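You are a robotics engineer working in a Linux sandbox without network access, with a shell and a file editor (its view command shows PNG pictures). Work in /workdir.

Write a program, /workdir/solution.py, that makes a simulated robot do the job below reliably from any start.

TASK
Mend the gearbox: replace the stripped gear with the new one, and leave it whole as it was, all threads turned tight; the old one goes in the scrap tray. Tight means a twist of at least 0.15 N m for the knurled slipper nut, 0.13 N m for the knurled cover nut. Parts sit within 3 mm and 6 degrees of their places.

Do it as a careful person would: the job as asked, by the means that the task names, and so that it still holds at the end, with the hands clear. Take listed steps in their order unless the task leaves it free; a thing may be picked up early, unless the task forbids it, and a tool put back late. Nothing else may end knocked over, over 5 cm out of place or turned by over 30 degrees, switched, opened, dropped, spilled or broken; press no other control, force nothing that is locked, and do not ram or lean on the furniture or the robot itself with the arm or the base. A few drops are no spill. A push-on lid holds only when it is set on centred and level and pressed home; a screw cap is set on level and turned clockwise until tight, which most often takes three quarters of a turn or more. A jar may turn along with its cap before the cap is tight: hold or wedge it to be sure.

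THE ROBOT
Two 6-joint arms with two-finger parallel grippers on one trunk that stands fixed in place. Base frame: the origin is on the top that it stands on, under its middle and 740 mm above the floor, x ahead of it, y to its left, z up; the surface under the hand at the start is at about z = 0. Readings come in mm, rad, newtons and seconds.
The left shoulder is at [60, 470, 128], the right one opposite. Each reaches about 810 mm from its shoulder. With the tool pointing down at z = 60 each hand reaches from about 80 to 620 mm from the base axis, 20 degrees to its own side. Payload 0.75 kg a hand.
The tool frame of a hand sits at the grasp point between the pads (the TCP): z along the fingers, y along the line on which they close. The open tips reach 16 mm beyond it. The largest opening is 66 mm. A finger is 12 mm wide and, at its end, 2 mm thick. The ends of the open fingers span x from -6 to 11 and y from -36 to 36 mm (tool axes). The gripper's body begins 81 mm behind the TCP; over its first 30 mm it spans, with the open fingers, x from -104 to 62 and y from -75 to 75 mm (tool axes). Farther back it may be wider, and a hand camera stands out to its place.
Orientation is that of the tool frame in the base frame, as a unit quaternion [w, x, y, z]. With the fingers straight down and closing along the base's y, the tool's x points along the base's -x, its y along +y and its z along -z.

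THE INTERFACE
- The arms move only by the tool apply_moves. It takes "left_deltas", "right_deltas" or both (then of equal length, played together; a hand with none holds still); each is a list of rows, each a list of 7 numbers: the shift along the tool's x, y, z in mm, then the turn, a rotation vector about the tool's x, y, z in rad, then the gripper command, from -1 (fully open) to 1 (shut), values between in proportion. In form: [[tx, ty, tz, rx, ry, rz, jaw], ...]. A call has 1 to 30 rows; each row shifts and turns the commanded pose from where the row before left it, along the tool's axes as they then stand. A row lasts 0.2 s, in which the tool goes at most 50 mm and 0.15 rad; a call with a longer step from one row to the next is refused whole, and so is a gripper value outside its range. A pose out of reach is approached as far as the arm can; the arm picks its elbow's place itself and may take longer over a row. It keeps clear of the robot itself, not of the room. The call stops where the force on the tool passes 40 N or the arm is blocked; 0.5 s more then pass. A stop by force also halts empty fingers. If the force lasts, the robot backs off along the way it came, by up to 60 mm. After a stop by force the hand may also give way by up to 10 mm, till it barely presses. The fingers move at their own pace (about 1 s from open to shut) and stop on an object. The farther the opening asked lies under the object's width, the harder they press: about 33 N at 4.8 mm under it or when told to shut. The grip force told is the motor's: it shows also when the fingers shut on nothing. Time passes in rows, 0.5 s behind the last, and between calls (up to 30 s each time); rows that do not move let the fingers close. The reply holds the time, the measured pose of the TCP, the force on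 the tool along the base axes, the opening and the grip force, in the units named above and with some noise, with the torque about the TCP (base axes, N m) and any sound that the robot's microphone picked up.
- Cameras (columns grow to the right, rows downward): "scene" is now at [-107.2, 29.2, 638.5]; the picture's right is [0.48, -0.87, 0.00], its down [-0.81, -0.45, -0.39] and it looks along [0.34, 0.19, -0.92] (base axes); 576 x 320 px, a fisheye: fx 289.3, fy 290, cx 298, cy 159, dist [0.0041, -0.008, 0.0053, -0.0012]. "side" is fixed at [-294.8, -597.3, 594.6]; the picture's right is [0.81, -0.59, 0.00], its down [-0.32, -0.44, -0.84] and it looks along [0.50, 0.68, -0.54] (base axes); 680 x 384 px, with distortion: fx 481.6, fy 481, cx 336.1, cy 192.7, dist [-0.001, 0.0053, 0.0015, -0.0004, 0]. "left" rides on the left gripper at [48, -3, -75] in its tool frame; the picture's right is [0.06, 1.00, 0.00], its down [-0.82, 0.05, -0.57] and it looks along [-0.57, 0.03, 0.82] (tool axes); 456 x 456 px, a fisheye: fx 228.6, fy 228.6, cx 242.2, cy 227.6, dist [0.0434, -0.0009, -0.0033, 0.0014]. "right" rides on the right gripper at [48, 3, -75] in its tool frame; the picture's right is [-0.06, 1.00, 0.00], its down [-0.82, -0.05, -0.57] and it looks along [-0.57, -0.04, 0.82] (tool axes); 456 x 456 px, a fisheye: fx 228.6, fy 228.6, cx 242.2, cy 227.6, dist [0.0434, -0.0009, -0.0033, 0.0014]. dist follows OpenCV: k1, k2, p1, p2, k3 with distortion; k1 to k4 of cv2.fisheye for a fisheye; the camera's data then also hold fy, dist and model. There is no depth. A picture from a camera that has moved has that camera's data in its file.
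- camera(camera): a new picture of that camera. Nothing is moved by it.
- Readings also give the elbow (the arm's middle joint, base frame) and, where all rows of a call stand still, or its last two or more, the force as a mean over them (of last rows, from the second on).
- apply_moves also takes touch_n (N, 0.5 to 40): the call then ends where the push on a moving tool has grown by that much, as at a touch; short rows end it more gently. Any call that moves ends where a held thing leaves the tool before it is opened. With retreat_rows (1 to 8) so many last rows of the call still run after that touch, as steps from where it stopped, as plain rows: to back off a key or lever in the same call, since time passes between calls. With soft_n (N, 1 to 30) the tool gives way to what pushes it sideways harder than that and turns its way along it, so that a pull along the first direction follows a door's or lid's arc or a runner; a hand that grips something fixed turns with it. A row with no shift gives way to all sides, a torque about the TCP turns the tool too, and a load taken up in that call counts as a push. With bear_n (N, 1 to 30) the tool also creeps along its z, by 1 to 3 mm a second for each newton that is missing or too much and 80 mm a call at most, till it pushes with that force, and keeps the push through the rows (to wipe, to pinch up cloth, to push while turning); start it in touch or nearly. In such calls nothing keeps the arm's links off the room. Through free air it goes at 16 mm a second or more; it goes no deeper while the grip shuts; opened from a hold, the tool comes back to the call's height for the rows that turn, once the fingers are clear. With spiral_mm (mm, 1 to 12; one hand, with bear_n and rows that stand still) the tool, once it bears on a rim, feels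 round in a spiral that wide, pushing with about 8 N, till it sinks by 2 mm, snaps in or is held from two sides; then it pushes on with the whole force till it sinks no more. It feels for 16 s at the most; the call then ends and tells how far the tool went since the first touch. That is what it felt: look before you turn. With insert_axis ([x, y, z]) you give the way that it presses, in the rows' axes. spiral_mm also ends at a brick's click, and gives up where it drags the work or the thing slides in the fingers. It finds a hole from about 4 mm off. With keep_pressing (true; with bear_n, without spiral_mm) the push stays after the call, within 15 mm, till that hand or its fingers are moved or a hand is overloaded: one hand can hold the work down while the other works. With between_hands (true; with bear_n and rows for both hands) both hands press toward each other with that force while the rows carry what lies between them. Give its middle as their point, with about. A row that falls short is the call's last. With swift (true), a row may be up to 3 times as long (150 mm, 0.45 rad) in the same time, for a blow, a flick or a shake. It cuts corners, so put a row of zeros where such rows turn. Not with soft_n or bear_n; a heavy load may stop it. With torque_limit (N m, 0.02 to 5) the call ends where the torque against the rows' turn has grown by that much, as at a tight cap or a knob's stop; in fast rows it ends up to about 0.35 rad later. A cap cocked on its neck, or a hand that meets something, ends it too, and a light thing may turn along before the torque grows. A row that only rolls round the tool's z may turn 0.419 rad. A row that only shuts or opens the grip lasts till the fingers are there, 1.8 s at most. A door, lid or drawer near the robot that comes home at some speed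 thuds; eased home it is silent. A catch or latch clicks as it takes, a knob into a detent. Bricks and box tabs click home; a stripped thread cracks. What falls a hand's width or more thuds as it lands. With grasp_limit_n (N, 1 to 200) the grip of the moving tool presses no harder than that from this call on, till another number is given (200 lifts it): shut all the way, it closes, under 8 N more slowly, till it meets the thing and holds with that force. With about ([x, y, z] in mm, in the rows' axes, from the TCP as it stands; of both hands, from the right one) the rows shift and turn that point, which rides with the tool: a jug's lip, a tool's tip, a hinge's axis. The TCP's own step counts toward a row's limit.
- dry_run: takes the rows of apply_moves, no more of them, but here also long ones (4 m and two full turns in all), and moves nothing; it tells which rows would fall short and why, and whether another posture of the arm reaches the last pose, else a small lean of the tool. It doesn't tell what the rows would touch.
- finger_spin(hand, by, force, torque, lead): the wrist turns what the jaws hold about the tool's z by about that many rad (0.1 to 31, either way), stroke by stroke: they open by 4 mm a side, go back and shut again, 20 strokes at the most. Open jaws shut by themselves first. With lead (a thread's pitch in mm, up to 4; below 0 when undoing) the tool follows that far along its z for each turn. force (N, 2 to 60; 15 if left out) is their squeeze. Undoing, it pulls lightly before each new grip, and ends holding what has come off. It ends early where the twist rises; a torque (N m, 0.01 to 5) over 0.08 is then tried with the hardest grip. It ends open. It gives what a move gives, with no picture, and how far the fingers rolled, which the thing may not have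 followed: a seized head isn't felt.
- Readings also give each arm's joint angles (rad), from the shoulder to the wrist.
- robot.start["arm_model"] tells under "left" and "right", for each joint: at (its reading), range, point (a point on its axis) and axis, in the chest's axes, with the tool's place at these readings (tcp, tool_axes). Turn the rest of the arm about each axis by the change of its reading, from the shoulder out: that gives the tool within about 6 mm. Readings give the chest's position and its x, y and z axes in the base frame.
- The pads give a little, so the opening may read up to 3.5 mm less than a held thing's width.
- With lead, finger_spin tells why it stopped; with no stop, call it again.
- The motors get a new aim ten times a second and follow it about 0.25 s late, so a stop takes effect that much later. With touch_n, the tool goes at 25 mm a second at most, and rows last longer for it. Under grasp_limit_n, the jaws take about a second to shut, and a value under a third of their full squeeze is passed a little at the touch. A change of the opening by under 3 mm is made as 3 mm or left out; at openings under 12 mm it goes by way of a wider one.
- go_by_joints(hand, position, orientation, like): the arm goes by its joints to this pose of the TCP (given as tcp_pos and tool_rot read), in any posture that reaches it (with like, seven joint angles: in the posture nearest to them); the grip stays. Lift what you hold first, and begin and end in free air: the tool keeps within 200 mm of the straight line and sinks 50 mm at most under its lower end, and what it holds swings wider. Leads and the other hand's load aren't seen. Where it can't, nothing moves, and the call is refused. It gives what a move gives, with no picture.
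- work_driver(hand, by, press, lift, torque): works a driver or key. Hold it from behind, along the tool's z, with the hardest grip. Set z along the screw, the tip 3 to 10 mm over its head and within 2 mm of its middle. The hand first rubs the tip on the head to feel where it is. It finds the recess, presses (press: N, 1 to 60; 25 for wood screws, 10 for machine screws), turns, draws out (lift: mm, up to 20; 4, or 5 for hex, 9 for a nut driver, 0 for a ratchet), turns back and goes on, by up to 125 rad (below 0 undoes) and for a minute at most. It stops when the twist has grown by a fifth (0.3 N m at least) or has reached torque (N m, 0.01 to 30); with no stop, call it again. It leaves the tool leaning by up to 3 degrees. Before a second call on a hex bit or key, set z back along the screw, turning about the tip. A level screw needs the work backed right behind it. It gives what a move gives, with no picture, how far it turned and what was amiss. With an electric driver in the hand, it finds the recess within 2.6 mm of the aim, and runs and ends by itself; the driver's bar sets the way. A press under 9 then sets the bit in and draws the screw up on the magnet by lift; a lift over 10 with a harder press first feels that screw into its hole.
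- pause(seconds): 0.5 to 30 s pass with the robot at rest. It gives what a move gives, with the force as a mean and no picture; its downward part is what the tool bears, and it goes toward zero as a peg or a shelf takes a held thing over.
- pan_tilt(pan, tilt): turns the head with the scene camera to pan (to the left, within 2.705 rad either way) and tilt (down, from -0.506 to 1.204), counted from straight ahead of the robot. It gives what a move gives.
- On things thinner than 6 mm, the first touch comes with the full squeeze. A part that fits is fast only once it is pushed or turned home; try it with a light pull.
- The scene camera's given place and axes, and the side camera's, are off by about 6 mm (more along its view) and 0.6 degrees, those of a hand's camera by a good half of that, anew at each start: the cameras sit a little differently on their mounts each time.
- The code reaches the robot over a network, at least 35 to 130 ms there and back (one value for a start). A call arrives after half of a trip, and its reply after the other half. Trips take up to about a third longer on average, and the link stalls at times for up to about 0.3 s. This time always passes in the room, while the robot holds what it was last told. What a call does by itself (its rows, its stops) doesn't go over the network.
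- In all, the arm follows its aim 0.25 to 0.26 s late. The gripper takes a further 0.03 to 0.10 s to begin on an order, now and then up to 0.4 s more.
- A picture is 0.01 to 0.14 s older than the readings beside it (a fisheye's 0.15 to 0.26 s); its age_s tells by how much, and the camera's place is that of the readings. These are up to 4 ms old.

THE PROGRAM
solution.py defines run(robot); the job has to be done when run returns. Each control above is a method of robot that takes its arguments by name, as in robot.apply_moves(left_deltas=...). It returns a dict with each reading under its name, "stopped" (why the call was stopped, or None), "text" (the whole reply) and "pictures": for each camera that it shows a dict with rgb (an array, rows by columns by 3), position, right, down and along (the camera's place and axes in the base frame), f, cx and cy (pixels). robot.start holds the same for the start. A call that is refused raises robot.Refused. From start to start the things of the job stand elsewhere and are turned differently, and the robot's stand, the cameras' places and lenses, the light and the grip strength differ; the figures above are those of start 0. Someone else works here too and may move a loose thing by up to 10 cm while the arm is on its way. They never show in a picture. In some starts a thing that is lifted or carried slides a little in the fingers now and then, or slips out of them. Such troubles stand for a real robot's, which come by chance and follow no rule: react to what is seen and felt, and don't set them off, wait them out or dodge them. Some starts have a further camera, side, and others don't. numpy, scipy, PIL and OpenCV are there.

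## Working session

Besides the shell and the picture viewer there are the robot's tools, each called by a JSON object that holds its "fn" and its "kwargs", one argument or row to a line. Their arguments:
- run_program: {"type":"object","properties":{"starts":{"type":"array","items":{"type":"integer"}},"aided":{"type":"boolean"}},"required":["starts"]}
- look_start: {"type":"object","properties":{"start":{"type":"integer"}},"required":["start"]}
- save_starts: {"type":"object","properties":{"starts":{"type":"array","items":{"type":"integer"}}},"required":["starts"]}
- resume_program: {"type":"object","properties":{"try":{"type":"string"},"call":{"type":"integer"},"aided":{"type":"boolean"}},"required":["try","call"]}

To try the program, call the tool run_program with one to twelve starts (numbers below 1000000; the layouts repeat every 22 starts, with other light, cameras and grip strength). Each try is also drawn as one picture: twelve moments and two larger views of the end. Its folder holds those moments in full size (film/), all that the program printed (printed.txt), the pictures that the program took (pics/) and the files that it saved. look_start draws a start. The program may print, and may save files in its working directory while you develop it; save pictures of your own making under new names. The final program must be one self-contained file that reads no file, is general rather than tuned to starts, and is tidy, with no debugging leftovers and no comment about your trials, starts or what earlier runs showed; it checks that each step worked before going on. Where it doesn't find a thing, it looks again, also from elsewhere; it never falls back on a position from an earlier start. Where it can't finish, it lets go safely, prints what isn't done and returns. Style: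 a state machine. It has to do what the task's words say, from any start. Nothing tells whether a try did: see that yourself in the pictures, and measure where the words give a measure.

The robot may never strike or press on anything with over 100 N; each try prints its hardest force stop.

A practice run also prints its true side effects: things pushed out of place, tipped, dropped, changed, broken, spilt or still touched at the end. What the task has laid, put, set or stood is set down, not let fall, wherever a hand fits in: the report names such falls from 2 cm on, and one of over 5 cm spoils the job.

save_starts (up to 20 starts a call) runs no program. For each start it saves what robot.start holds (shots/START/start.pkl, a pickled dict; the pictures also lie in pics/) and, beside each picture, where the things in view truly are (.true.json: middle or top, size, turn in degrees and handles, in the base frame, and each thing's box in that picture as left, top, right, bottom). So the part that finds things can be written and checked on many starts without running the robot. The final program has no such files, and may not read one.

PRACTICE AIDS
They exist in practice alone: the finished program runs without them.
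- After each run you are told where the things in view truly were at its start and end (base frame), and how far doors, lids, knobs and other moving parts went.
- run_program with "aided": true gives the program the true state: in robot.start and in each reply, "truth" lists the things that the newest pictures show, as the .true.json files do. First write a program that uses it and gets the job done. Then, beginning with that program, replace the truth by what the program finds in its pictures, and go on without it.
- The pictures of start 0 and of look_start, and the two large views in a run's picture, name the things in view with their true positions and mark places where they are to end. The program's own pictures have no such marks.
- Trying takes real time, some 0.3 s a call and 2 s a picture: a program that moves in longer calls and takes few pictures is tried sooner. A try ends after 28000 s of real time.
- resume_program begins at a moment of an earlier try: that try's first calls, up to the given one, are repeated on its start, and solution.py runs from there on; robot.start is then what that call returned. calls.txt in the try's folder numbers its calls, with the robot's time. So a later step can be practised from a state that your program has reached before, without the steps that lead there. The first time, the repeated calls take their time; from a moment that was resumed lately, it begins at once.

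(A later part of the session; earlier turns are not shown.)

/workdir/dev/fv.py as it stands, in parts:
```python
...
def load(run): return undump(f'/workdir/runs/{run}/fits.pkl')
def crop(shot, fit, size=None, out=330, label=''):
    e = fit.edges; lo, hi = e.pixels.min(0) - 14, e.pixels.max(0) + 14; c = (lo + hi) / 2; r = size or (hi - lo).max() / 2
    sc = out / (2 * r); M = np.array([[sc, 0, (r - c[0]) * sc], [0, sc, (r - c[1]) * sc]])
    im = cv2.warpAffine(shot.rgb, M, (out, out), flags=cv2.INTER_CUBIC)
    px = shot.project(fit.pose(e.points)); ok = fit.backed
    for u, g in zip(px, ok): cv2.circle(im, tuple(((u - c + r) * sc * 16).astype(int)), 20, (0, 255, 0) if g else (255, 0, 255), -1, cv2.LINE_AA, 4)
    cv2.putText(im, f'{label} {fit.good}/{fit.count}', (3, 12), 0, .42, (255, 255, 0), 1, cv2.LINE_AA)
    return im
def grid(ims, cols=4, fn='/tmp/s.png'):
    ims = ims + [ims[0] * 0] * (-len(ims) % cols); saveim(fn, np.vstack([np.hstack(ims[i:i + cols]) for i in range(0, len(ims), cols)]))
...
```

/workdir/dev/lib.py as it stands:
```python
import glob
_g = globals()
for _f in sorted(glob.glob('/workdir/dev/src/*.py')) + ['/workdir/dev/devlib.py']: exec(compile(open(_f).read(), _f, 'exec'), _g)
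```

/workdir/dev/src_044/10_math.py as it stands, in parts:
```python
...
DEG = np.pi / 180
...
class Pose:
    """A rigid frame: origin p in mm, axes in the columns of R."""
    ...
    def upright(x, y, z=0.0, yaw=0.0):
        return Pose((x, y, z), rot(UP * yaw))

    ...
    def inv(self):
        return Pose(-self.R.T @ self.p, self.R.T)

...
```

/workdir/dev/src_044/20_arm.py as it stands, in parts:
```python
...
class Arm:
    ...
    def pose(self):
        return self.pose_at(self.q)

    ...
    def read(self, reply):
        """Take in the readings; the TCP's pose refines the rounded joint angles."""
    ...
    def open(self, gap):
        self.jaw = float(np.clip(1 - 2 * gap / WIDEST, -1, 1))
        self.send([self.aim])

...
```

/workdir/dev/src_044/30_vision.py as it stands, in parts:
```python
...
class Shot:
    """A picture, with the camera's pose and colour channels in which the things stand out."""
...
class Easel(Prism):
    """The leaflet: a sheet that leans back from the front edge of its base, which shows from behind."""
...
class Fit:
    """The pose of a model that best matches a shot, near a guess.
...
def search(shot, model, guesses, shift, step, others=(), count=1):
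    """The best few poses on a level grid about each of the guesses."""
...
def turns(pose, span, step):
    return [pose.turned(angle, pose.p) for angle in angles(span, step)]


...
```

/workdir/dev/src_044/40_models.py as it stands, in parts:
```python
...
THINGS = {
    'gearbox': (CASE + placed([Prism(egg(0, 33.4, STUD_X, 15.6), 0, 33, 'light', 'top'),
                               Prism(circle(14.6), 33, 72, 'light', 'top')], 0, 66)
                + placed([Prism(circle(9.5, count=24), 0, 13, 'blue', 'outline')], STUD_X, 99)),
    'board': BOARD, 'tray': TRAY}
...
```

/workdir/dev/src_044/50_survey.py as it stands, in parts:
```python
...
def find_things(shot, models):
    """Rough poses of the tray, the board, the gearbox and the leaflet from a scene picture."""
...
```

```bash
cd /workdir/dev; ls; cat src/50_survey*.py; cat lf.py
```

```text
ba0.py
build.sh
cal.py
cam.py
cl.py
devlib.py
dv.py
dv2.py
em0.py
fg0.py
fg1.py
fit0.py
fr1.py
fr2.py
fr3.py
fr4.py
fr5.py
fr6.py
fr7.py
fr8.py
fs0.py
fs1.py
fs2.py
fv.py
harness.py
inject.py
kf0.py
kin.py
lay.py
lf.py
lg.sh
lib.py
m.py
mv0.py
ng.py
nm.py
ov1.py
pm0.py
pm1.py
pv.py
r35.py
rep.py
rep2.py
rep3.py
rep4.py
sheet.py
sl.py
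src
src_038
src_039
src_040
src_041
src_042
src_043
src_044
src_drum
src_old
st0.py
st1.py
st2.py
st3.py
st4.py
st5.py
st6.py
t_centre.py
t_centre2.py
t_centre3.py
t_find.py
t_leaf.py
t_mock.py
t_plan.py
t_scene.py
t_scene2.py
t_x3.py
tr.py
x1.py
x2.py
x3.py


# ---------------------------------------------------------------- finding the things

def find_things(shot, models):
    """Rough poses of the tray, the board, the gearbox and the leaflet from a scene picture."""
    def find(name, guesses, shift, share, model=None):
        model, fits = model or models[name], []
        for rough in search(shot, model, guesses, shift, 7, count=4):
            start = search(shot, model, turns(rough, 6, 1.5), 9, 3)[0]
            fits.append(Fit(shot, model, start, [6, 6, 3, 0.01, 0.01, 0.06], reaches=(4, 2.5, 2)))
        fit = max(fits, key=lambda fit: fit.good)
        if fit.share < share or fit.good < 25:
            raise Trouble(f'the {name} is not in view')
        return Pose.upright(*fit.pose.p[:2], 0, fit.pose.yaw)

    table = [pose for x in (150, 380) for y in (-300, -100, 100, 300) for pose in turns(Pose((x, y, 0)), 90, 9)]
    tray, board = find('tray', table, 119, 0.6), find('board', table, 119, 0.6)
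    row = tray.p - board.p
    row = Pose.upright(*(board.p + row / 2)[:2], 0, np.arctan2(row[1], row[0]))
    behind = row * Pose((0, 245, 0))
    easel = [Easel(from_behind=behind.inv()(shot.camera.p)[1] > 0)]
    return {'tray': tray, 'board': board, 'gearbox': find('gearbox', turns(row, 180, 6), 126, 0.45),
            'leaflet': find('leaflet', turns(behind, 27, 3), 140, 0.4, easel)}


# ---------------------------------------------------------------- calibration

class Survey:
    """Finds the arms' joint offsets and the fixed things' places from many hand pictures."""

    def __init__(self, arms, places, models):
        self.arms, self.places, self.models = arms, places, models
        self.first = dict(places)
        self.views = []

    def add(self, arm, shot):
        rough = sum(view[0] is arm for view in self.views) < 2
        self.views.append((arm, arm.q.copy(), shot, {}))
        for name, model in self.models.items():
            guess = self.places[name]
            others = [(self.models[n], self.places[n]) for n in self.models if n != name]
            if len(Edges(shot, model, guess, others).points) < 30:
                continue
            start = search(shot, model, turns(guess, 9 if rough else 5, 1.5), 45 if rough else 18, 3, others)[0]
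            fit = Fit(shot, model, start, [6, 6, 12] + [4 * DEG] * 3, others, (8, 5, 3, 2))
            if fit.share > 0.55 and fit.good > 22:
                self.views[-1][3][name] = fit.edges
        self.solve()
        return bool(self.views[-1][3])

    def refine(self):
        for arm, q, shot, seen in self.views:
            shot.camera = arm.pose_at(q) * arm.mount
            for name in seen:
                others = [(self.models[n], self.places[n]) for n in self.models if n != name]
                seen[name] = Edges(shot, self.models[name], self.places[name], others).match(3)
        return self.solve()

    def solve(self):
        names = list(self.places)

        def unpack(x):
            offsets = {arm: x[6 * i:6 * i + 6] / 100 for i, arm in enumerate(self.arms)}
            rest = x[6 * len(self.arms):].reshape(-1, 3)
            return offsets, {name: self.first[name].nudged(np.array([dx, dy, 0, 0, 0, turn / 100]))
                             for name, (dx, dy, turn) in zip(names, rest)}

        def misses(x):
            offsets, places = unpack(x)
            parts = [x / prior]
            for arm, q, _, seen in self.views:
                back = (arm.chain(q + offsets[arm])[0] * TIP * arm.mount).inv()
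                parts += [edges.misses(back * places[name]) * edges.weights / 3 for name, edges in seen.items()]
            return np.concatenate(parts)

        prior = np.array([3, 3, 3, 10, 10, 10] * len(self.arms) + [30, 30, 15] * len(names), float)
        x = np.concatenate([arm.offset * 100 for arm in self.arms]
                           + [self.first[n].step_to(self.places[n])[[0, 1, 5]] * (1, 1, 100) for n in names])
        result = least_squares(misses, x, loss='soft_l1', f_scale=0.4, max_nfev=12)
        offsets, places = unpack(result.x)
        self.places.update(places)
        for arm in self.arms:
            arm.offset = offsets[arm]
        return 3 * np.median(np.abs(result.fun[len(x):])) if len(result.fun) > len(x) else np.inf
exec(open('/workdir/dev/fv.py').read().split("if __name__")[0])
import re
class R:
    class Refused(Exception): pass
# estimate in 205
for d in ('044_start205', '044_start203', '044_start209'):
    f = sorted(glob.glob(f'/workdir/runs/{d}/pics/*scene.png'), key=lambda b: int(os.path.basename(b).split('_')[0]))
    for base in f[:2]:
        j = json.load(open(base[:-4] + '.json')); j['rgb'] = np.array(Image.open(base).convert('RGB'))
        try: print(d, base[-14:], {k: (np.round(v.p[:2]), round(v.yaw / DEG, 1)) for k, v in find_things(Shot(j), THINGS).items()})
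        except Trouble as e: print(d, base[-14:], e)
for d in sorted(glob.glob('/workdir/runs/0[34]*')):
    s = int(d.split('start')[1].split('_')[0]) if d.split('start')[1].isdigit() else -1
    if s % 22 not in (5, 7, 11, 13) or not os.path.exists(d + '/calls.pkl') or not os.path.exists(d + '/ck') or d[14:17] < '036': continue
    est = re.findall(r'leaflet \[(.*)\]', open(d + '/log.txt').read())
    C = pickle.load(open(d + '/calls.pkl', 'rb')); cks = sorted(glob.glob(d + '/ck/*.pkl'))
    if len(cks) < 3: continue
    J = undump(cks[2]); T = [t for _, _, r in C for t in r.get('truth', []) or [] if t['name'] == 'leaflet' and 'centre' in t]
    if not T: continue
    true = tpose(T[0]); out = []
    for arm in J.arms:
        qs = [np.array(r[arm.side + '_joint angles'])[JOINTS] for n, _, r in C if n == 'apply_moves']
        L_ = np.vstack([arm.links(q) for q in qs])
        out.append((round(clearance(L_, [(LEAFLET, true)])), round(clearance(L_, [(LEAFLET, J.bench.places['leaflet'])]))))
    print(d[14:], s % 22, 'est err', est[:1], 'clear true/est', out, 'moved', np.round(np.array(T[-1]['centre']) - T[0]['centre'])[:2])
```

```bash
cd /workdir/dev; cat src/30_vision*.py; grep -n -i "leaflet" src/40_models*.py src/60_plan*.py src/70_job*.py
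```

```text
# ---------------------------------------------------------------- pictures

BLEED = 0.7     # pixels
FINGER = np.array([[12.4, 18.6, -38], [4.85, 2, 0], [4.85, 0, 0], [-4.85, 0, 0], [-21.6, 4.6, -46]])


def finger_outline(gap, side):
    return (FINGER + (0, gap / 2, 0)) * (1, side, 1)


def off_tint(rgb, tint):
    """How far colours are from a tint, which strong light makes paler."""
    seen, own = rgb / np.sum(rgb, -1, keepdims=True) - 1 / 3, np.divide(tint, sum(tint)) - 1 / 3
    share = np.clip(seen @ own / (own @ own), 0.6, 1.4)
    return np.linalg.norm(seen - np.multiply.outer(share, own), axis=-1)


class Shot:
    """A picture, with the camera's pose and colour channels in which the things stand out."""

    def __init__(self, picture):
        self.rgb = picture['rgb']
        self.focal = np.array([picture['f'], picture.get('fy', picture['f'])])
        self.centre = np.array([picture['cx'], picture['cy']])
        self.dist = picture['dist']
        axes = np.array([picture['right'], picture['down'], picture['along']], float).T
        self.camera = Pose(picture['position'], nearest_rotation(axes))
        self.size = np.array(self.rgb.shape[1::-1])
        self.masked = np.zeros(self.rgb.shape[:2], np.uint8)
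        self.channels = {}

    def channel(self, name):
        if name.startswith('not '):
            return -self.channel(name[4:])
        if name not in self.channels:
            r, g, b = np.moveaxis(self.rgb.astype(np.float32), 2, 0)
            grey = (r + g + b) / 3
            self.channels[name] = {
                'R': lambda: np.log(r + 30), 'G': lambda: np.log(g + 30), 'B': lambda: np.log(b + 30),
                'light': lambda: np.log(grey + 12),
                'dark': lambda: -np.log(grey + 12),
                'black': lambda: -grey / 100,
                'blue': lambda: (b - r) / (grey + 25),
                'yellow': lambda: (r - b) / (grey + 25) * 1.3,
                'red': lambda: (r - g) / (grey + 25),
                'green': lambda: (g - (r + b) / 2) / (grey + 25) * 1.5}[name]()
        return self.channels[name]

    def slopes(self, name):
        if (name, 'slopes') not in self.channels:
            clear = self.masked == 0
            clear[[0, -1]] = clear[:, [0, -1]] = False
            self.channels[name, 'slopes'] = [gaussian_filter(self.channel(name), 1.6, order=order) * clear
                                             for order in ((0, 1), (1, 0))]
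        return self.channels[name, 'slopes']

    def colour(self, pixels):
        """The median colour at those of the pixels that are in view."""
        index = np.round(pixels[self.shows(pixels)]).astype(int)
        return np.median(self.rgb[index[:, 1], index[:, 0]], 0) + 1.0 if len(index) else np.ones(3)

    def lens(self, points):
        """Pixels of points given in the camera's axes."""
        radius = np.hypot(points[..., 0], points[..., 1]) + 1e-9
        angle = np.arctan2(radius, points[..., 2])
        bent = angle * np.polyval([*self.dist[::-1], 1], angle ** 2)
        return points[..., :2] * (bent / radius)[..., None] * self.focal + self.centre

    def project(self, points):
        return self.lens(self.camera.inv()(points))

    def mask_hand(self, mount, gap):
        """Mask what the fingers and the lens's rim hide."""
        width, height = self.size
        rows, columns = np.mgrid[:height, :width]
        masked = (np.hypot(columns - self.centre[0], rows - self.centre[1]) > 255) | (rows > 385)
        masked = masked.astype(np.uint8)
        for side, border in ((-1, 0), (1, width)):
            corners = finger_outline(gap, side)
            corners[4] += (corners[4] - corners[3]) * 0.15
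            dense = np.vstack([np.linspace(a, b, 6) for a, b in zip(corners, corners[1:])])
            line = self.lens(mount.inv()(dense))
            polygon = np.vstack([[border, line[0, 1] - 10], line, [line[-1, 0], height], [border, height]])
            cv2.fillPoly(masked, [np.round(polygon).astype(np.int32)], 1)
        self.masked = cv2.dilate(masked, cv2.getStructuringElement(cv2.MORPH_ELLIPSE, (7, 7)))

    def shows(self, pixels):
        inside = np.all((pixels > 5) & (pixels < self.size - 6), axis=-1)
        index = np.clip(np.round(pixels).astype(int), 0, self.size - 1)
        return inside & (self.masked[index[..., 1], index[..., 0]] == 0)

    def find_edges(self, channel, pixels, normals, reach):
        """The steepest fall of the channel along each normal: its pixel and a weight."""
        reach = np.reshape(reach, (-1, 1))
        steps = np.arange(-np.ceil(reach.max()) - 2, np.ceil(reach.max()) + 2.01, 0.5)
        across = normals[:, ::-1] * (-1, 1)
        grid = (pixels[:, None, None] + normals[:, None, None] * steps[:, None, None]
                + across[:, None, None] * np.array([-1.2, 0, 1.2])[:, None])
        falls = []
        for name in ('R', 'G', 'B') if channel == 'any' else (channel,):
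            values = map_coordinates(self.channel(name), [grid[..., 1], grid[..., 0]], order=1, mode='nearest')
            falls.append(-2 * gaussian_filter1d(values.mean(2), 1.6, axis=1, order=1, mode='nearest'))
        fall = np.sqrt(np.mean(np.square(falls), 0)) if channel == 'any' else falls[0]
        peak = (fall >= np.roll(fall, 1, 1)) & (fall >= np.roll(fall, -1, 1)) & (np.abs(steps) <= reach)
        score = np.minimum(fall, 0.25) * peak * np.exp(-0.6 * (steps / reach) ** 2)
        best, row = np.clip(score.argmax(1), 1, len(steps) - 2), np.arange(len(pixels))
        before, top, after = fall[row, best - 1], fall[row, best], fall[row, best + 1]
        finer = np.clip(0.5 * (before - after) / np.minimum(before - 2 * top + after, -1e-9), -1, 1)
        found = pixels + normals * (steps[best] + finer / 2)[:, None]
        return found, np.clip((top - 0.012) / 0.04, 0, 1) * peak[row, best]


class Prism:
    """An upright convex piece of a thing. Its rim is looked for as a fall of one channel outward.

    rim: 'outline' (far top and near foot), 'top', 'far', 'near' or None. A hole hides nothing.
    rough: how far teeth or coils stray from the rim.
    """

    def __init__(self, outline, foot, top, channel=None, rim=None, solid=True, rough=0.0):
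        self.points, self.normals = outline
        self.foot, self.top, self.channel, self.rim, self.solid, self.rough = foot, top, channel, rim, solid, rough
        self.faces = np.vstack([np.c_[self.normals, np.zeros(len(self.normals))], UP, -UP])
        self.depths = np.r_[(self.points * self.normals).sum(1), top, -foot]

    def edge(self, eye):
        """Rim points that are seen from the eye, their outward normals and their tangents."""
        near = ((eye[:2] - self.points) * self.normals).sum(1) > 0
        z = np.where(near & (self.rim != 'top'), self.foot, self.top)
        keep = {'far': ~near, 'near': near}.get(self.rim, np.ones(len(z), bool))
        return np.c_[self.points, z][keep], self.faces[:-2][keep], np.cross(UP, self.faces[:-2][keep])

    def distance(self, points):
        return (points @ self.faces.T - self.depths).max(-1)

    def hides(self, eye, points, margin):
        room = self.depths + margin - self.faces @ eye
        rate = (points - eye) @ self.faces.T
        with np.errstate(all='ignore'):
            at = room / rate
        enter = np.maximum(np.where(rate < 0, at, 0).max(1), 0)
        leave = np.where(rate > 0, at, 1).min(1)
        return enter < np.minimum(leave, 1 - (2 * margin + 0.5) / np.linalg.norm(points - eye, axis=1))


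class Easel(Prism):
    """The leaflet: a sheet that leans back from the front edge of its base, which shows from behind."""

    def __init__(self, from_behind=False, width=420.0, depth=193.0, height=265.0, lean=30 * DEG):
        super().__init__(rectangle(width, depth), 0, height, 'any' if from_behind else 'light', 'outline')
        side, back, slope = np.eye(3)[0], np.eye(3)[1], np.array([0, np.sin(lean), np.cos(lean)])
        front, up = -back * depth / 2, slope * height / slope[2]
        across, along = np.linspace(-0.47, 0.47, 20)[:, None] * width * side, np.linspace(0.05, 0.95, 12)[:, None]
        runs = [(front + across, -slope, side), (front + up + across, slope, side)]
        runs += [(front + along * up + out * width / 2, out, slope) for out in (side, -side)]
        if from_behind:
            runs += [(across - front, back, side)]
            runs += [(front + along * depth * back + out * width / 2, out, back) for out in (side, -side)]
        self.border = [np.vstack([np.broadcast_to(run[i], run[0].shape) for run in runs]) for i in range(3)]
        face = np.cross(side, slope)
        self.faces, self.depths = np.vstack([self.faces, face]), np.r_[self.depths, face @ front]

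    def edge(self, eye):
        return self.border


def circle(radius, x=0.0, y=0.0, count=36):
    around = (np.arange(count) + 0.5) * 2 * np.pi / count
    normals = np.c_[np.cos(around), np.sin(around)]
    return normals * radius + (x, y), normals


def rectangle(length, width, corner=0.0, x=0.0, y=0.0):
    points, normals = [], []
    for side in (1, -1):
        for along in np.linspace(-0.47, 0.47, 16):
            points.append((along * (length - 2 * corner), side * width / 2))
            normals.append((0.0, side))
        for along in np.linspace(-0.45, 0.45, 10):
            points.append((side * length / 2, along * (width - 2 * corner)))
            normals.append((side, 0.0))
    return np.add(points, (x, y)), np.array(normals)


def egg(x0, r0, x1, r1):
    """The hull of two circles on the x axis."""
    split = np.arccos((r0 - r1) / (x1 - x0))
    large, small = np.linspace(split, 2 * np.pi - split, 26), np.linspace(-split, split, 10)
    around = np.r_[large, small, [split] * 9, [-split] * 9]
    share = np.r_[[0] * 26, [1] * 10, np.linspace(0.1, 0.9, 9), np.linspace(0.1, 0.9, 9)]
    normals = np.c_[np.cos(around), np.sin(around)]
    return normals * (r0 + (r1 - r0) * share)[:, None] + np.c_[x0 + (x1 - x0) * share, 0 * share], normals


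def hidden(shot, points, things):
    """Which of the points lie behind one of the things, each a model and its pose."""
    behind = np.zeros(len(points), bool)
    for model, place in things:
        back = place.inv()
        for prism in model:
            if prism.solid:
                behind |= prism.hides(back(shot.camera.p), back(points), 1.2)
    return behind


class Edges:
    """Rim points of a model as a shot should show them, and where it does show them."""

    def __init__(self, shot, model, pose, others=()):
        self.shot = shot
        to_camera = shot.camera.inv() * pose
        eye = to_camera.inv().p
        found, channels, rough = [np.zeros((3, 0, 3))], [], []
        for prism in model:
            if prism.rim is None:
                continue
            edge = np.array(prism.edge(eye))
            seen = shot.shows(shot.lens(to_camera(edge[0])))
            for other in model:
                if other is not prism and other.solid and seen.any():
                    seen &= ~other.hides(eye, edge[0], 0.6)
            found.append(edge[:, seen & ~hidden(shot, pose(edge[0]), others)])
            channels += [prism.channel] * found[-1].shape[1]
            rough += [prism.rough] * found[-1].shape[1]
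        (self.points, outward, tangents), self.channels = np.concatenate(found, 1), np.array(channels)
        self.pixels = shot.lens(to_camera(self.points))
        along = shot.lens(to_camera(self.points + 0.2 * tangents)) - self.pixels
        out = shot.lens(to_camera(self.points + 0.2 * outward)) - self.pixels
        self.normals = along[:, ::-1] * (1, -1) / np.linalg.norm(along, axis=1)[:, None]
        scale = (self.normals * out).sum(1) / 0.2
        self.normals *= np.sign(scale)[:, None]
        self.slack = np.abs(scale) * rough
        self.found, self.weights = self.pixels.copy(), np.zeros(len(self.points))

    def match(self, reach):
        for channel in set(self.channels):
            own = self.channels == channel
            self.found[own], self.weights[own] = self.shot.find_edges(
                channel, self.pixels[own], self.normals[own], reach + self.slack[own])
        return self

    def misses(self, to_camera):
        return ((self.shot.lens(to_camera(self.points)) - self.found) * self.normals).sum(1)

    def scores(self, pixels):
        """How well the picture's edges back each of many sets of pixels for the points."""
        index = np.clip(np.round(pixels).astype(int), 0, self.shot.size - 1)
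        total = np.zeros(len(pixels))
        for channel in set(self.channels):
            own = self.channels == channel
            x, y = index[:, own, 0], index[:, own, 1]
            dx, dy = self.shot.slopes('light' if channel == 'any' else channel)
            fall = -dx[y, x] * self.normals[own, 0] - dy[y, x] * self.normals[own, 1]
            total += np.clip(np.abs(fall) if channel == 'any' else fall, 0, 0.06).sum(1)
        return total


class Fit:
    """The pose of a model that best matches a shot, near a guess.

    spread: how far each of the six freedoms may be off the guess (mm, rad; in the base axes).
    A seventh freedom is how far a camera lets colours bleed over their rims.
    """

    def __init__(self, shot, model, guess, spread, others=(), reaches=(6, 4, 2.5, 2)):
        def misses(x):
            return edges.misses(back * guess.nudged(x[:6] * spread)) + x[6] * bleed

        state, back = np.zeros(7), shot.camera.inv()
        self.guess, self.pose, self.good, self.count, self.strain = guess, guess, 0, 0, 0.0
        for reach in reaches:
            edges = self.edges = Edges(shot, model, self.pose, others).match(reach)
            if len(edges.points) < 6:
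                return
            bleed = BLEED * np.isin(edges.channels, ('blue', 'yellow', 'red', 'green'))
            for _ in range(4):
                miss = misses(state)
                slope = np.stack([(misses(state + unit) - miss) / 1e-3 for unit in np.eye(7) * 1e-3], 1)
                scatter = 0.25 * reach + edges.slack / 2
                weight = edges.weights / (scatter ** 2 + miss ** 2) / 4
                information = slope.T @ (slope * weight[:, None]) + np.eye(7)
                state = state - np.linalg.solve(information, slope.T @ (weight * miss) + state)
            self.pose = guess.nudged(state[:6] * spread)
        self.backed = (np.abs(misses(state)) < 0.9 + edges.slack) & (edges.weights > 0.3)
        self.good, self.count, self.strain = int(self.backed.sum()), len(edges.points), state @ state

    @property
    def share(self):
        return self.good / max(self.count, 1)

    def has_tint(self, channel, tint):
        """Whether the picture has that colour just inside the rims that were found in the channel."""
        edges = self.edges
        inside = edges.found - edges.normals * (3 + edges.slack[:, None])
        return off_tint(edges.shot.colour(inside[self.backed & (edges.channels == channel)]), tint) < 0.09


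def search(shot, model, guesses, shift, step, others=(), count=1):
    """The best few poses on a level grid about each of the guesses."""
    shifts = np.arange(-(shift // step), shift // step + 1) * step
    shifts = np.array([(x, y, 0) for x in shifts for y in shifts])
    scores = np.zeros((len(guesses), len(shifts)))
    for guess, row in zip(guesses, scores):
        edges = Edges(shot, model, guess, others)
        row += edges.scores(shot.project(guess(edges.points) + shifts[:, None]))
    places, best = np.array([guess.p for guess in guesses])[:, None] + shifts, []
    for _ in range(count):
        i, j = np.unravel_index(scores.argmax(), scores.shape)
        best.append(guesses[i].shifted(shifts[j]))
        scores[np.linalg.norm(places - places[i, j], axis=-1) < 4 * step] = -1
    return best


def locate(shot, model, guesses, shift, spread, others=()):
    """The fit from the first of the guesses, unless a search within the shift of them all finds a better one."""
    fit = Fit(shot, model, guesses[0], spread, others)
    if fit.share > 0.8:
        return fit
    found = Fit(shot, model, search(shot, model, guesses, shift, max(1, shift / 8), others)[0], spread, others)
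    return found if found.good > fit.good + 2 else fit


def angles(span, step):
    """Angles of up to span degrees either way, the smallest first."""
    return np.array(sorted(np.arange(-(span // step), span // step + 1) * step * DEG, key=abs))


def turns(pose, span, step):
    return [pose.turned(angle, pose.p) for angle in angles(span, step)]


def fit_fingers(shots, mount):
    """The camera's pose from the fingertips, by the fingers' outlines in shots with their gaps."""
    spread = np.array([4, 4, 5] + [0.35 * DEG] * 3)

    def samples(gap):
        points, tangents = [], []
        for side in (1, -1):
            corners = finger_outline(gap, side)
            for i, shares in ((0, np.linspace(0.2, 0.9, 10)), (2, np.linspace(0.25, 0.8, 5)),
                              (3, np.linspace(0.06, 1, 14))):
                run = corners[i + 1] - corners[i]
                points.append(corners[i] + run * shares[:, None])
                tangents.append(np.tile(run * side, (len(shares), 1)))
        return np.vstack(points), np.vstack(tangents)

    def outline(shot, gap, camera):
        points, tangents = samples(gap)
        pixels = shot.lens(camera.inv()(points))
        along = shot.lens(camera.inv()(points + 0.01 * tangents)) - pixels
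        return points, pixels, along[:, ::-1] * (-1, 1) / np.linalg.norm(along, axis=1)[:, None]

    grid = np.mgrid[-8:8.1:1, -8:8.1:1, -14:14.1:2].reshape(3, -1).T @ mount.R.T
    total = 0
    for shot, gap in shots:
        points, _, normals = outline(shot, gap, mount)
        pixels = shot.lens(mount.inv()(points - grid[:, None]))
        dark = shot.channel('black')
        inner, outer = (map_coordinates(dark, (pixels + s * normals)[..., ::-1].transpose(2, 0, 1), order=1)
                        for s in (-2, 2))
        total = total + np.clip(inner - outer, 0, 0.5).sum(1)
    state = np.r_[grid[total.argmax()], 0, 0, 0] / spread
    for reach in (4, 2, 2):
        matches = []
        for shot, gap in shots:
            points, pixels, normals = outline(shot, gap, mount.nudged(state * spread))
            matches.append((shot, points, normals, *shot.find_edges('black', pixels, normals, reach)))

        def misses(x):
            back = mount.nudged(x * spread).inv()
            return np.concatenate([((shot.lens(back(points)) - found) * normals).sum(1) * weights
                                   for shot, points, normals, found, weights in matches] + [0.3 * x])
        state = least_squares(misses, state, loss='cauchy', f_scale=0.25 * reach).x
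    return mount.nudged(state * spread)
src/40_models.py:39:LEAFLET = [Easel()]
src/60_plan.py:75:        return [(LEAFLET, self.places['leaflet']), (MAST, Pose())]
src/60_plan.py:93:        """Whether the arm's links keep off the leaflet along a path of joint readings."""
src/60_plan.py:121:                between = (stops[0].p + stops[1].p) / 2 - 60 * self.places['leaflet'].R[:, 1]
src/60_plan.py:220:        leaflet = self.places['leaflet'].inv()(spots)
src/60_plan.py:221:        spots = spots[(leaflet[:, 1] < -100) | (np.abs(leaflet[:, 0]) > 230) & (leaflet[:, 1] < 40)]
src/70_job.py:352:        bench.places.update(survey.places, leaflet=rough['leaflet'].shifted(self.scene_bias))
```

```bash
cd /workdir/dev; cat t_leaf.py; cat fv.py | head -40; sed -n 300,375p src/70_job*.py; ls /workdir/runs/044_start205/pics | head -20; ls /workdir/shots | wc -l; nproc
```

```text
exec(open('lib.py').read())
import json
ims = []
for i in (5, 7, 11, 13):
    T = {t['name']: t for f in glob.glob(f'/workdir/shots/{i}/pics/*.true.json') for t in json.load(open(f))['things'] if 'centre' in t}
    s = Shot(pickle.load(open(f'/workdir/shots/{i}/start.pkl', 'rb'))['pictures']['scene']); p = tpose(T['leaflet'])
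    im = overlay(s, [Edges(s, THINGS['leaflet'], p).match(3)], 2); ims.append(cv2.getRectSubPix(im, (640, 340), tuple(s.project(p.p + UP * 100) * 2)))
saveim('/tmp/s.png', np.vstack([np.hstack(ims[:2]), np.hstack(ims[2:])]))
"""load(run) -> fits with shots"""
exec(open('/workdir/dev/lib.py').read())
import json, sys
Prism.rough = 0.0
from PIL import Image
_shots = {}
_pics = {}
def pics(run):
    if run not in _pics:
        c = pickle.load(open(f'/workdir/runs/{run}/calls.pkl', 'rb')); n0 = int(open(f'/workdir/runs/{run}/log.txt').read().split()[0])
        fs = sorted(glob.glob(f'/workdir/runs/{run}/pics/*.png'), key=lambda b: int(os.path.basename(b).split('_')[0]))
        ns = [n0 + i + 1 for i, (n, k, r) in enumerate(c) if n == 'camera']; _pics[run] = dict(zip(ns[::-1], fs[::-1]))
    return _pics[run]
def shot_of(run, f):
    key = (run, f['n'])
    if key not in _shots:
        base = pics(run)[f['n']]
        j = json.load(open(base[:-4] + '.json')); j['rgb'] = np.array(Image.open(base).convert('RGB'))
        s = Shot(j); s.camera = f['camera']; s.mask_hand(f['mount'], f['gap']); s.n = f['n']
        if len(_shots) > 60: _shots.clear()
        _shots[key] = s
    return _shots[key]
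def load(run): return undump(f'/workdir/runs/{run}/fits.pkl')
def crop(shot, fit, size=None, out=330, label=''):
    e = fit.edges; lo, hi = e.pixels.min(0) - 14, e.pixels.max(0) + 14; c = (lo + hi) / 2; r = size or (hi - lo).max() / 2
    sc = out / (2 * r); M = np.array([[sc, 0, (r - c[0]) * sc], [0, sc, (r - c[1]) * sc]])
    im = cv2.warpAffine(shot.rgb, M, (out, out), flags=cv2.INTER_CUBIC)
    px = shot.project(fit.pose(e.points)); ok = fit.backed
    for u, g in zip(px, ok): cv2.circle(im, tuple(((u - c + r) * sc * 16).astype(int)), 20, (0, 255, 0) if g else (255, 0, 255), -1, cv2.LINE_AA, 4)
    cv2.putText(im, f'{label} {fit.good}/{fit.count}', (3, 12), 0, .42, (255, 255, 0), 1, cv2.LINE_AA)
    return im
def grid(ims, cols=4, fn='/tmp/s.png'):
    ims = ims + [ims[0] * 0] * (-len(ims) % cols); saveim(fn, np.vstack([np.hstack(ims[i:i + cols]) for i in range(0, len(ims), cols)]))
def refit(run, f, model=None): return Fit(shot_of(run, f), model or f['model'], f['guess'], f['spread'], f['others'], f['reaches'])
if __name__ == '__main__':
    ims = []
    for a in sys.argv[1:]:
        run, ns = a.split(':'); F = load(run)
        for n in ns.split(','):
            n, _, k = n.partition('.'); f = [f for f in F if f['n'] == int(n)][int(k or 0)]
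        for presses in range(5):
            made = self.arm.press(min(7, self.foot(part) - part.seat - part.rise + 3))
            lowest = min(lowest, self.foot(part))
            if presses and made < 1 or lowest < z:
                break
        self.check_grip(part)
        return lowest

    def slide(self, part, z):
        """Lower the held part along the shaft in stages, so that a snag is noticed early."""
        for _ in range(6):
            before = self.foot(part)
            by = min(14, before - z)
            if by < 2:
                return
            self.arm.move(self.arm.pose.shifted(-UP * by), step=4, free=False)
            if by > 6 and before - self.foot(part) < by / 3:
                part.askew = True
                raise Trouble('it sticks on the shaft')

    # -- the states

    def survey(self):
        """Find the large things, and calibrate each arm and its camera against them."""
        bench = self.bench
        for arm in self.arms:
            arm.move(arm.at_height(290), arm.at_height(290, Pose([arm.pose.p[0], *arm.rest.p[1:]], arm.rest.R)),
                     arm.rest)
        self.arm = None
        rough = self.overview()
        bench.places = dict(rough)
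        survey = Survey(self.arms, {name: rough[name] for name in THINGS}, THINGS)
        for arm in self.arms:
            self.use(arm)
            fingers = []
            for gap in (30, WIDEST):
                arm.open(gap)
                fingers.append((arm.look(), arm.gap))
            arm.mount = fit_fingers(fingers, arm.mount)
            own = max(('board', 'tray'), key=lambda name: arm.sign * rough[name].p[1])
            seen = 0
            for name, views in ((own, SIDE_VIEWS), ('gearbox', GEARBOX_VIEWS)):
                for z, yaw, lean in views:
                    self.travel(bench.viewpoint(arm, bench.places[name].p, z, arm.sign * yaw, lean))
                    seen += survey.add(arm, arm.look())
                    bench.places.update(survey.places)
            if seen < 5:
                raise Trouble(f'the {arm.side} camera shows too little')
        survey.refine()
        if survey.refine() > 0.6:
            raise Trouble('the views do not agree')
        self.scene_bias = np.mean([survey.places[name].p - rough[name].p for name in THINGS], 0)
        bench.places.update(survey.places, leaflet=rough['leaflet'].shifted(self.scene_bias))
        self.new_gear.pose = bench.places['board'].shifted(UP * BOARD_TOP)
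        return 'decide'

    def look_round(self):
        """See with the scene camera where the large things stand now."""
        self.travel(self.arm.rest)
        for name, pose in self.overview().items():
            pose, known = pose.shifted(self.scene_bias), self.bench.places[name]
            if length(pose.p - known.p) > 10 or abs(np.sin(pose.yaw - known.yaw)) > 0.1:
                self.bench.places[name] = pose
        return 'decide'

    def decide(self):
        """Choose the part that is next, where it has to go, and the step that brings it on."""
        old = self.old_gear
        missing = [part for part in self.parts[::-1] if part is not old
                   and (part.where != 'mounted' or part.askew or part.thread and not part.tight)]
        if old.where == 'mounted':
            part = self.held_part() or next(part for part in self.parts if part.where == 'mounted')
            self.goal = 'tray' if part is old else 'table'
        elif old.where != 'loose' or not self.bench.in_tray(old.pose):
            part, self.goal = old, 'tray'
        elif missing:
000_left.json
000_left.png
000_right.json
000_right.png
000_scene.json
000_scene.png
000_side.json
000_side.png
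005_scene.json
005_scene.png
007_left.json
007_left.png
010_left.json
010_left.png
013_left.json
013_left.png
015_left.json
015_left.png
018_left.json
018_left.png
22
2
```

View /workdir/runs/044_start205/pics/005_scene.png

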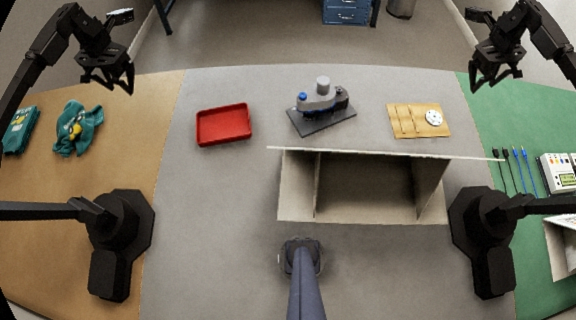

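```bash
cd /workdir/dev; cat > lf2.py <<'EOF'
exec(open('/workdir/dev/fv.py').read().split("if __name__")[0])
base='/workdir/runs/044_start205/pics/005_scene.png'
j = json.load(open(base[:-4] + '.json')); j['rgb'] = np.array(Image.open(base).convert('RGB'))
shot = Shot(j)
P = find_things(shot, THINGS)
tray, board = P['tray'], P['board']
row = tray.p - board.p
row = Pose.upright(*(board.p + row / 2)[:2], 0, np.arctan2(row[1], row[0]))
behind = row * Pose((0, 245, 0))
print('behind', behind.p, behind.yaw/DEG, 'gearbox', P['gearbox'].p)
model = [Easel(from_behind=True)]
ims=[]
for rough in search(shot, model, turns(behind, 27, 3), 140, 7, count=8):
    start = search(shot, model, turns(rough, 6, 1.5), 9, 3)[0]
    f = Fit(shot, model, start, [6, 6, 3, 0.01, 0.01, 0.06], reaches=(4, 2.5, 2))
    print(np.round(rough.p), round(rough.yaw/DEG), np.round(f.pose.p), round(f.pose.yaw/DEG,1), f.good, f.count, np.round(behind.inv()(f.pose.p)))
    ims.append(crop(shot, f, out=420))
grid(ims, 4)
EOF
OMP_NUM_THREADS=1 python lf2.py
```

```text
behind [ 99.14 -83.45   0.  ] 92.84515430225427 gearbox [373.1  -59.74   0.  ]
[ 155. -216.    0.] 87 [ 155. -218.   -4.] 86.9 62 108 [-137.  -49.   -4.]
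[162. -97.   0.] 87 [166. -95.   0.] 86.9 70 108 [-15. -66.   0.]
[ 155. -188.    0.] 87 [ 156. -182.   -3.] 87.0 67 108 [-102.  -52.   -3.]
[162. -69.   0.] 87 [166. -82.  -2.] 86.4 53 108 [ -2. -67.  -2.]
[ 162. -153.    0.] 87 [ 156. -165.   -1.] 86.8 83 108 [-85. -52.  -1.]
[ 162. -125.    0.] 87 [ 164. -120.    1.] 86.7 65 108 [-39. -63.   1.]
[169. -34.   0.] 87 [167. -46.  -3.] 86.4 38 108 [ 34. -70.  -3.]
[ 127. -174.    0.] 78 [ 126. -173.   -1.] 78.4 40 108 [-91. -23.  -1.]
```

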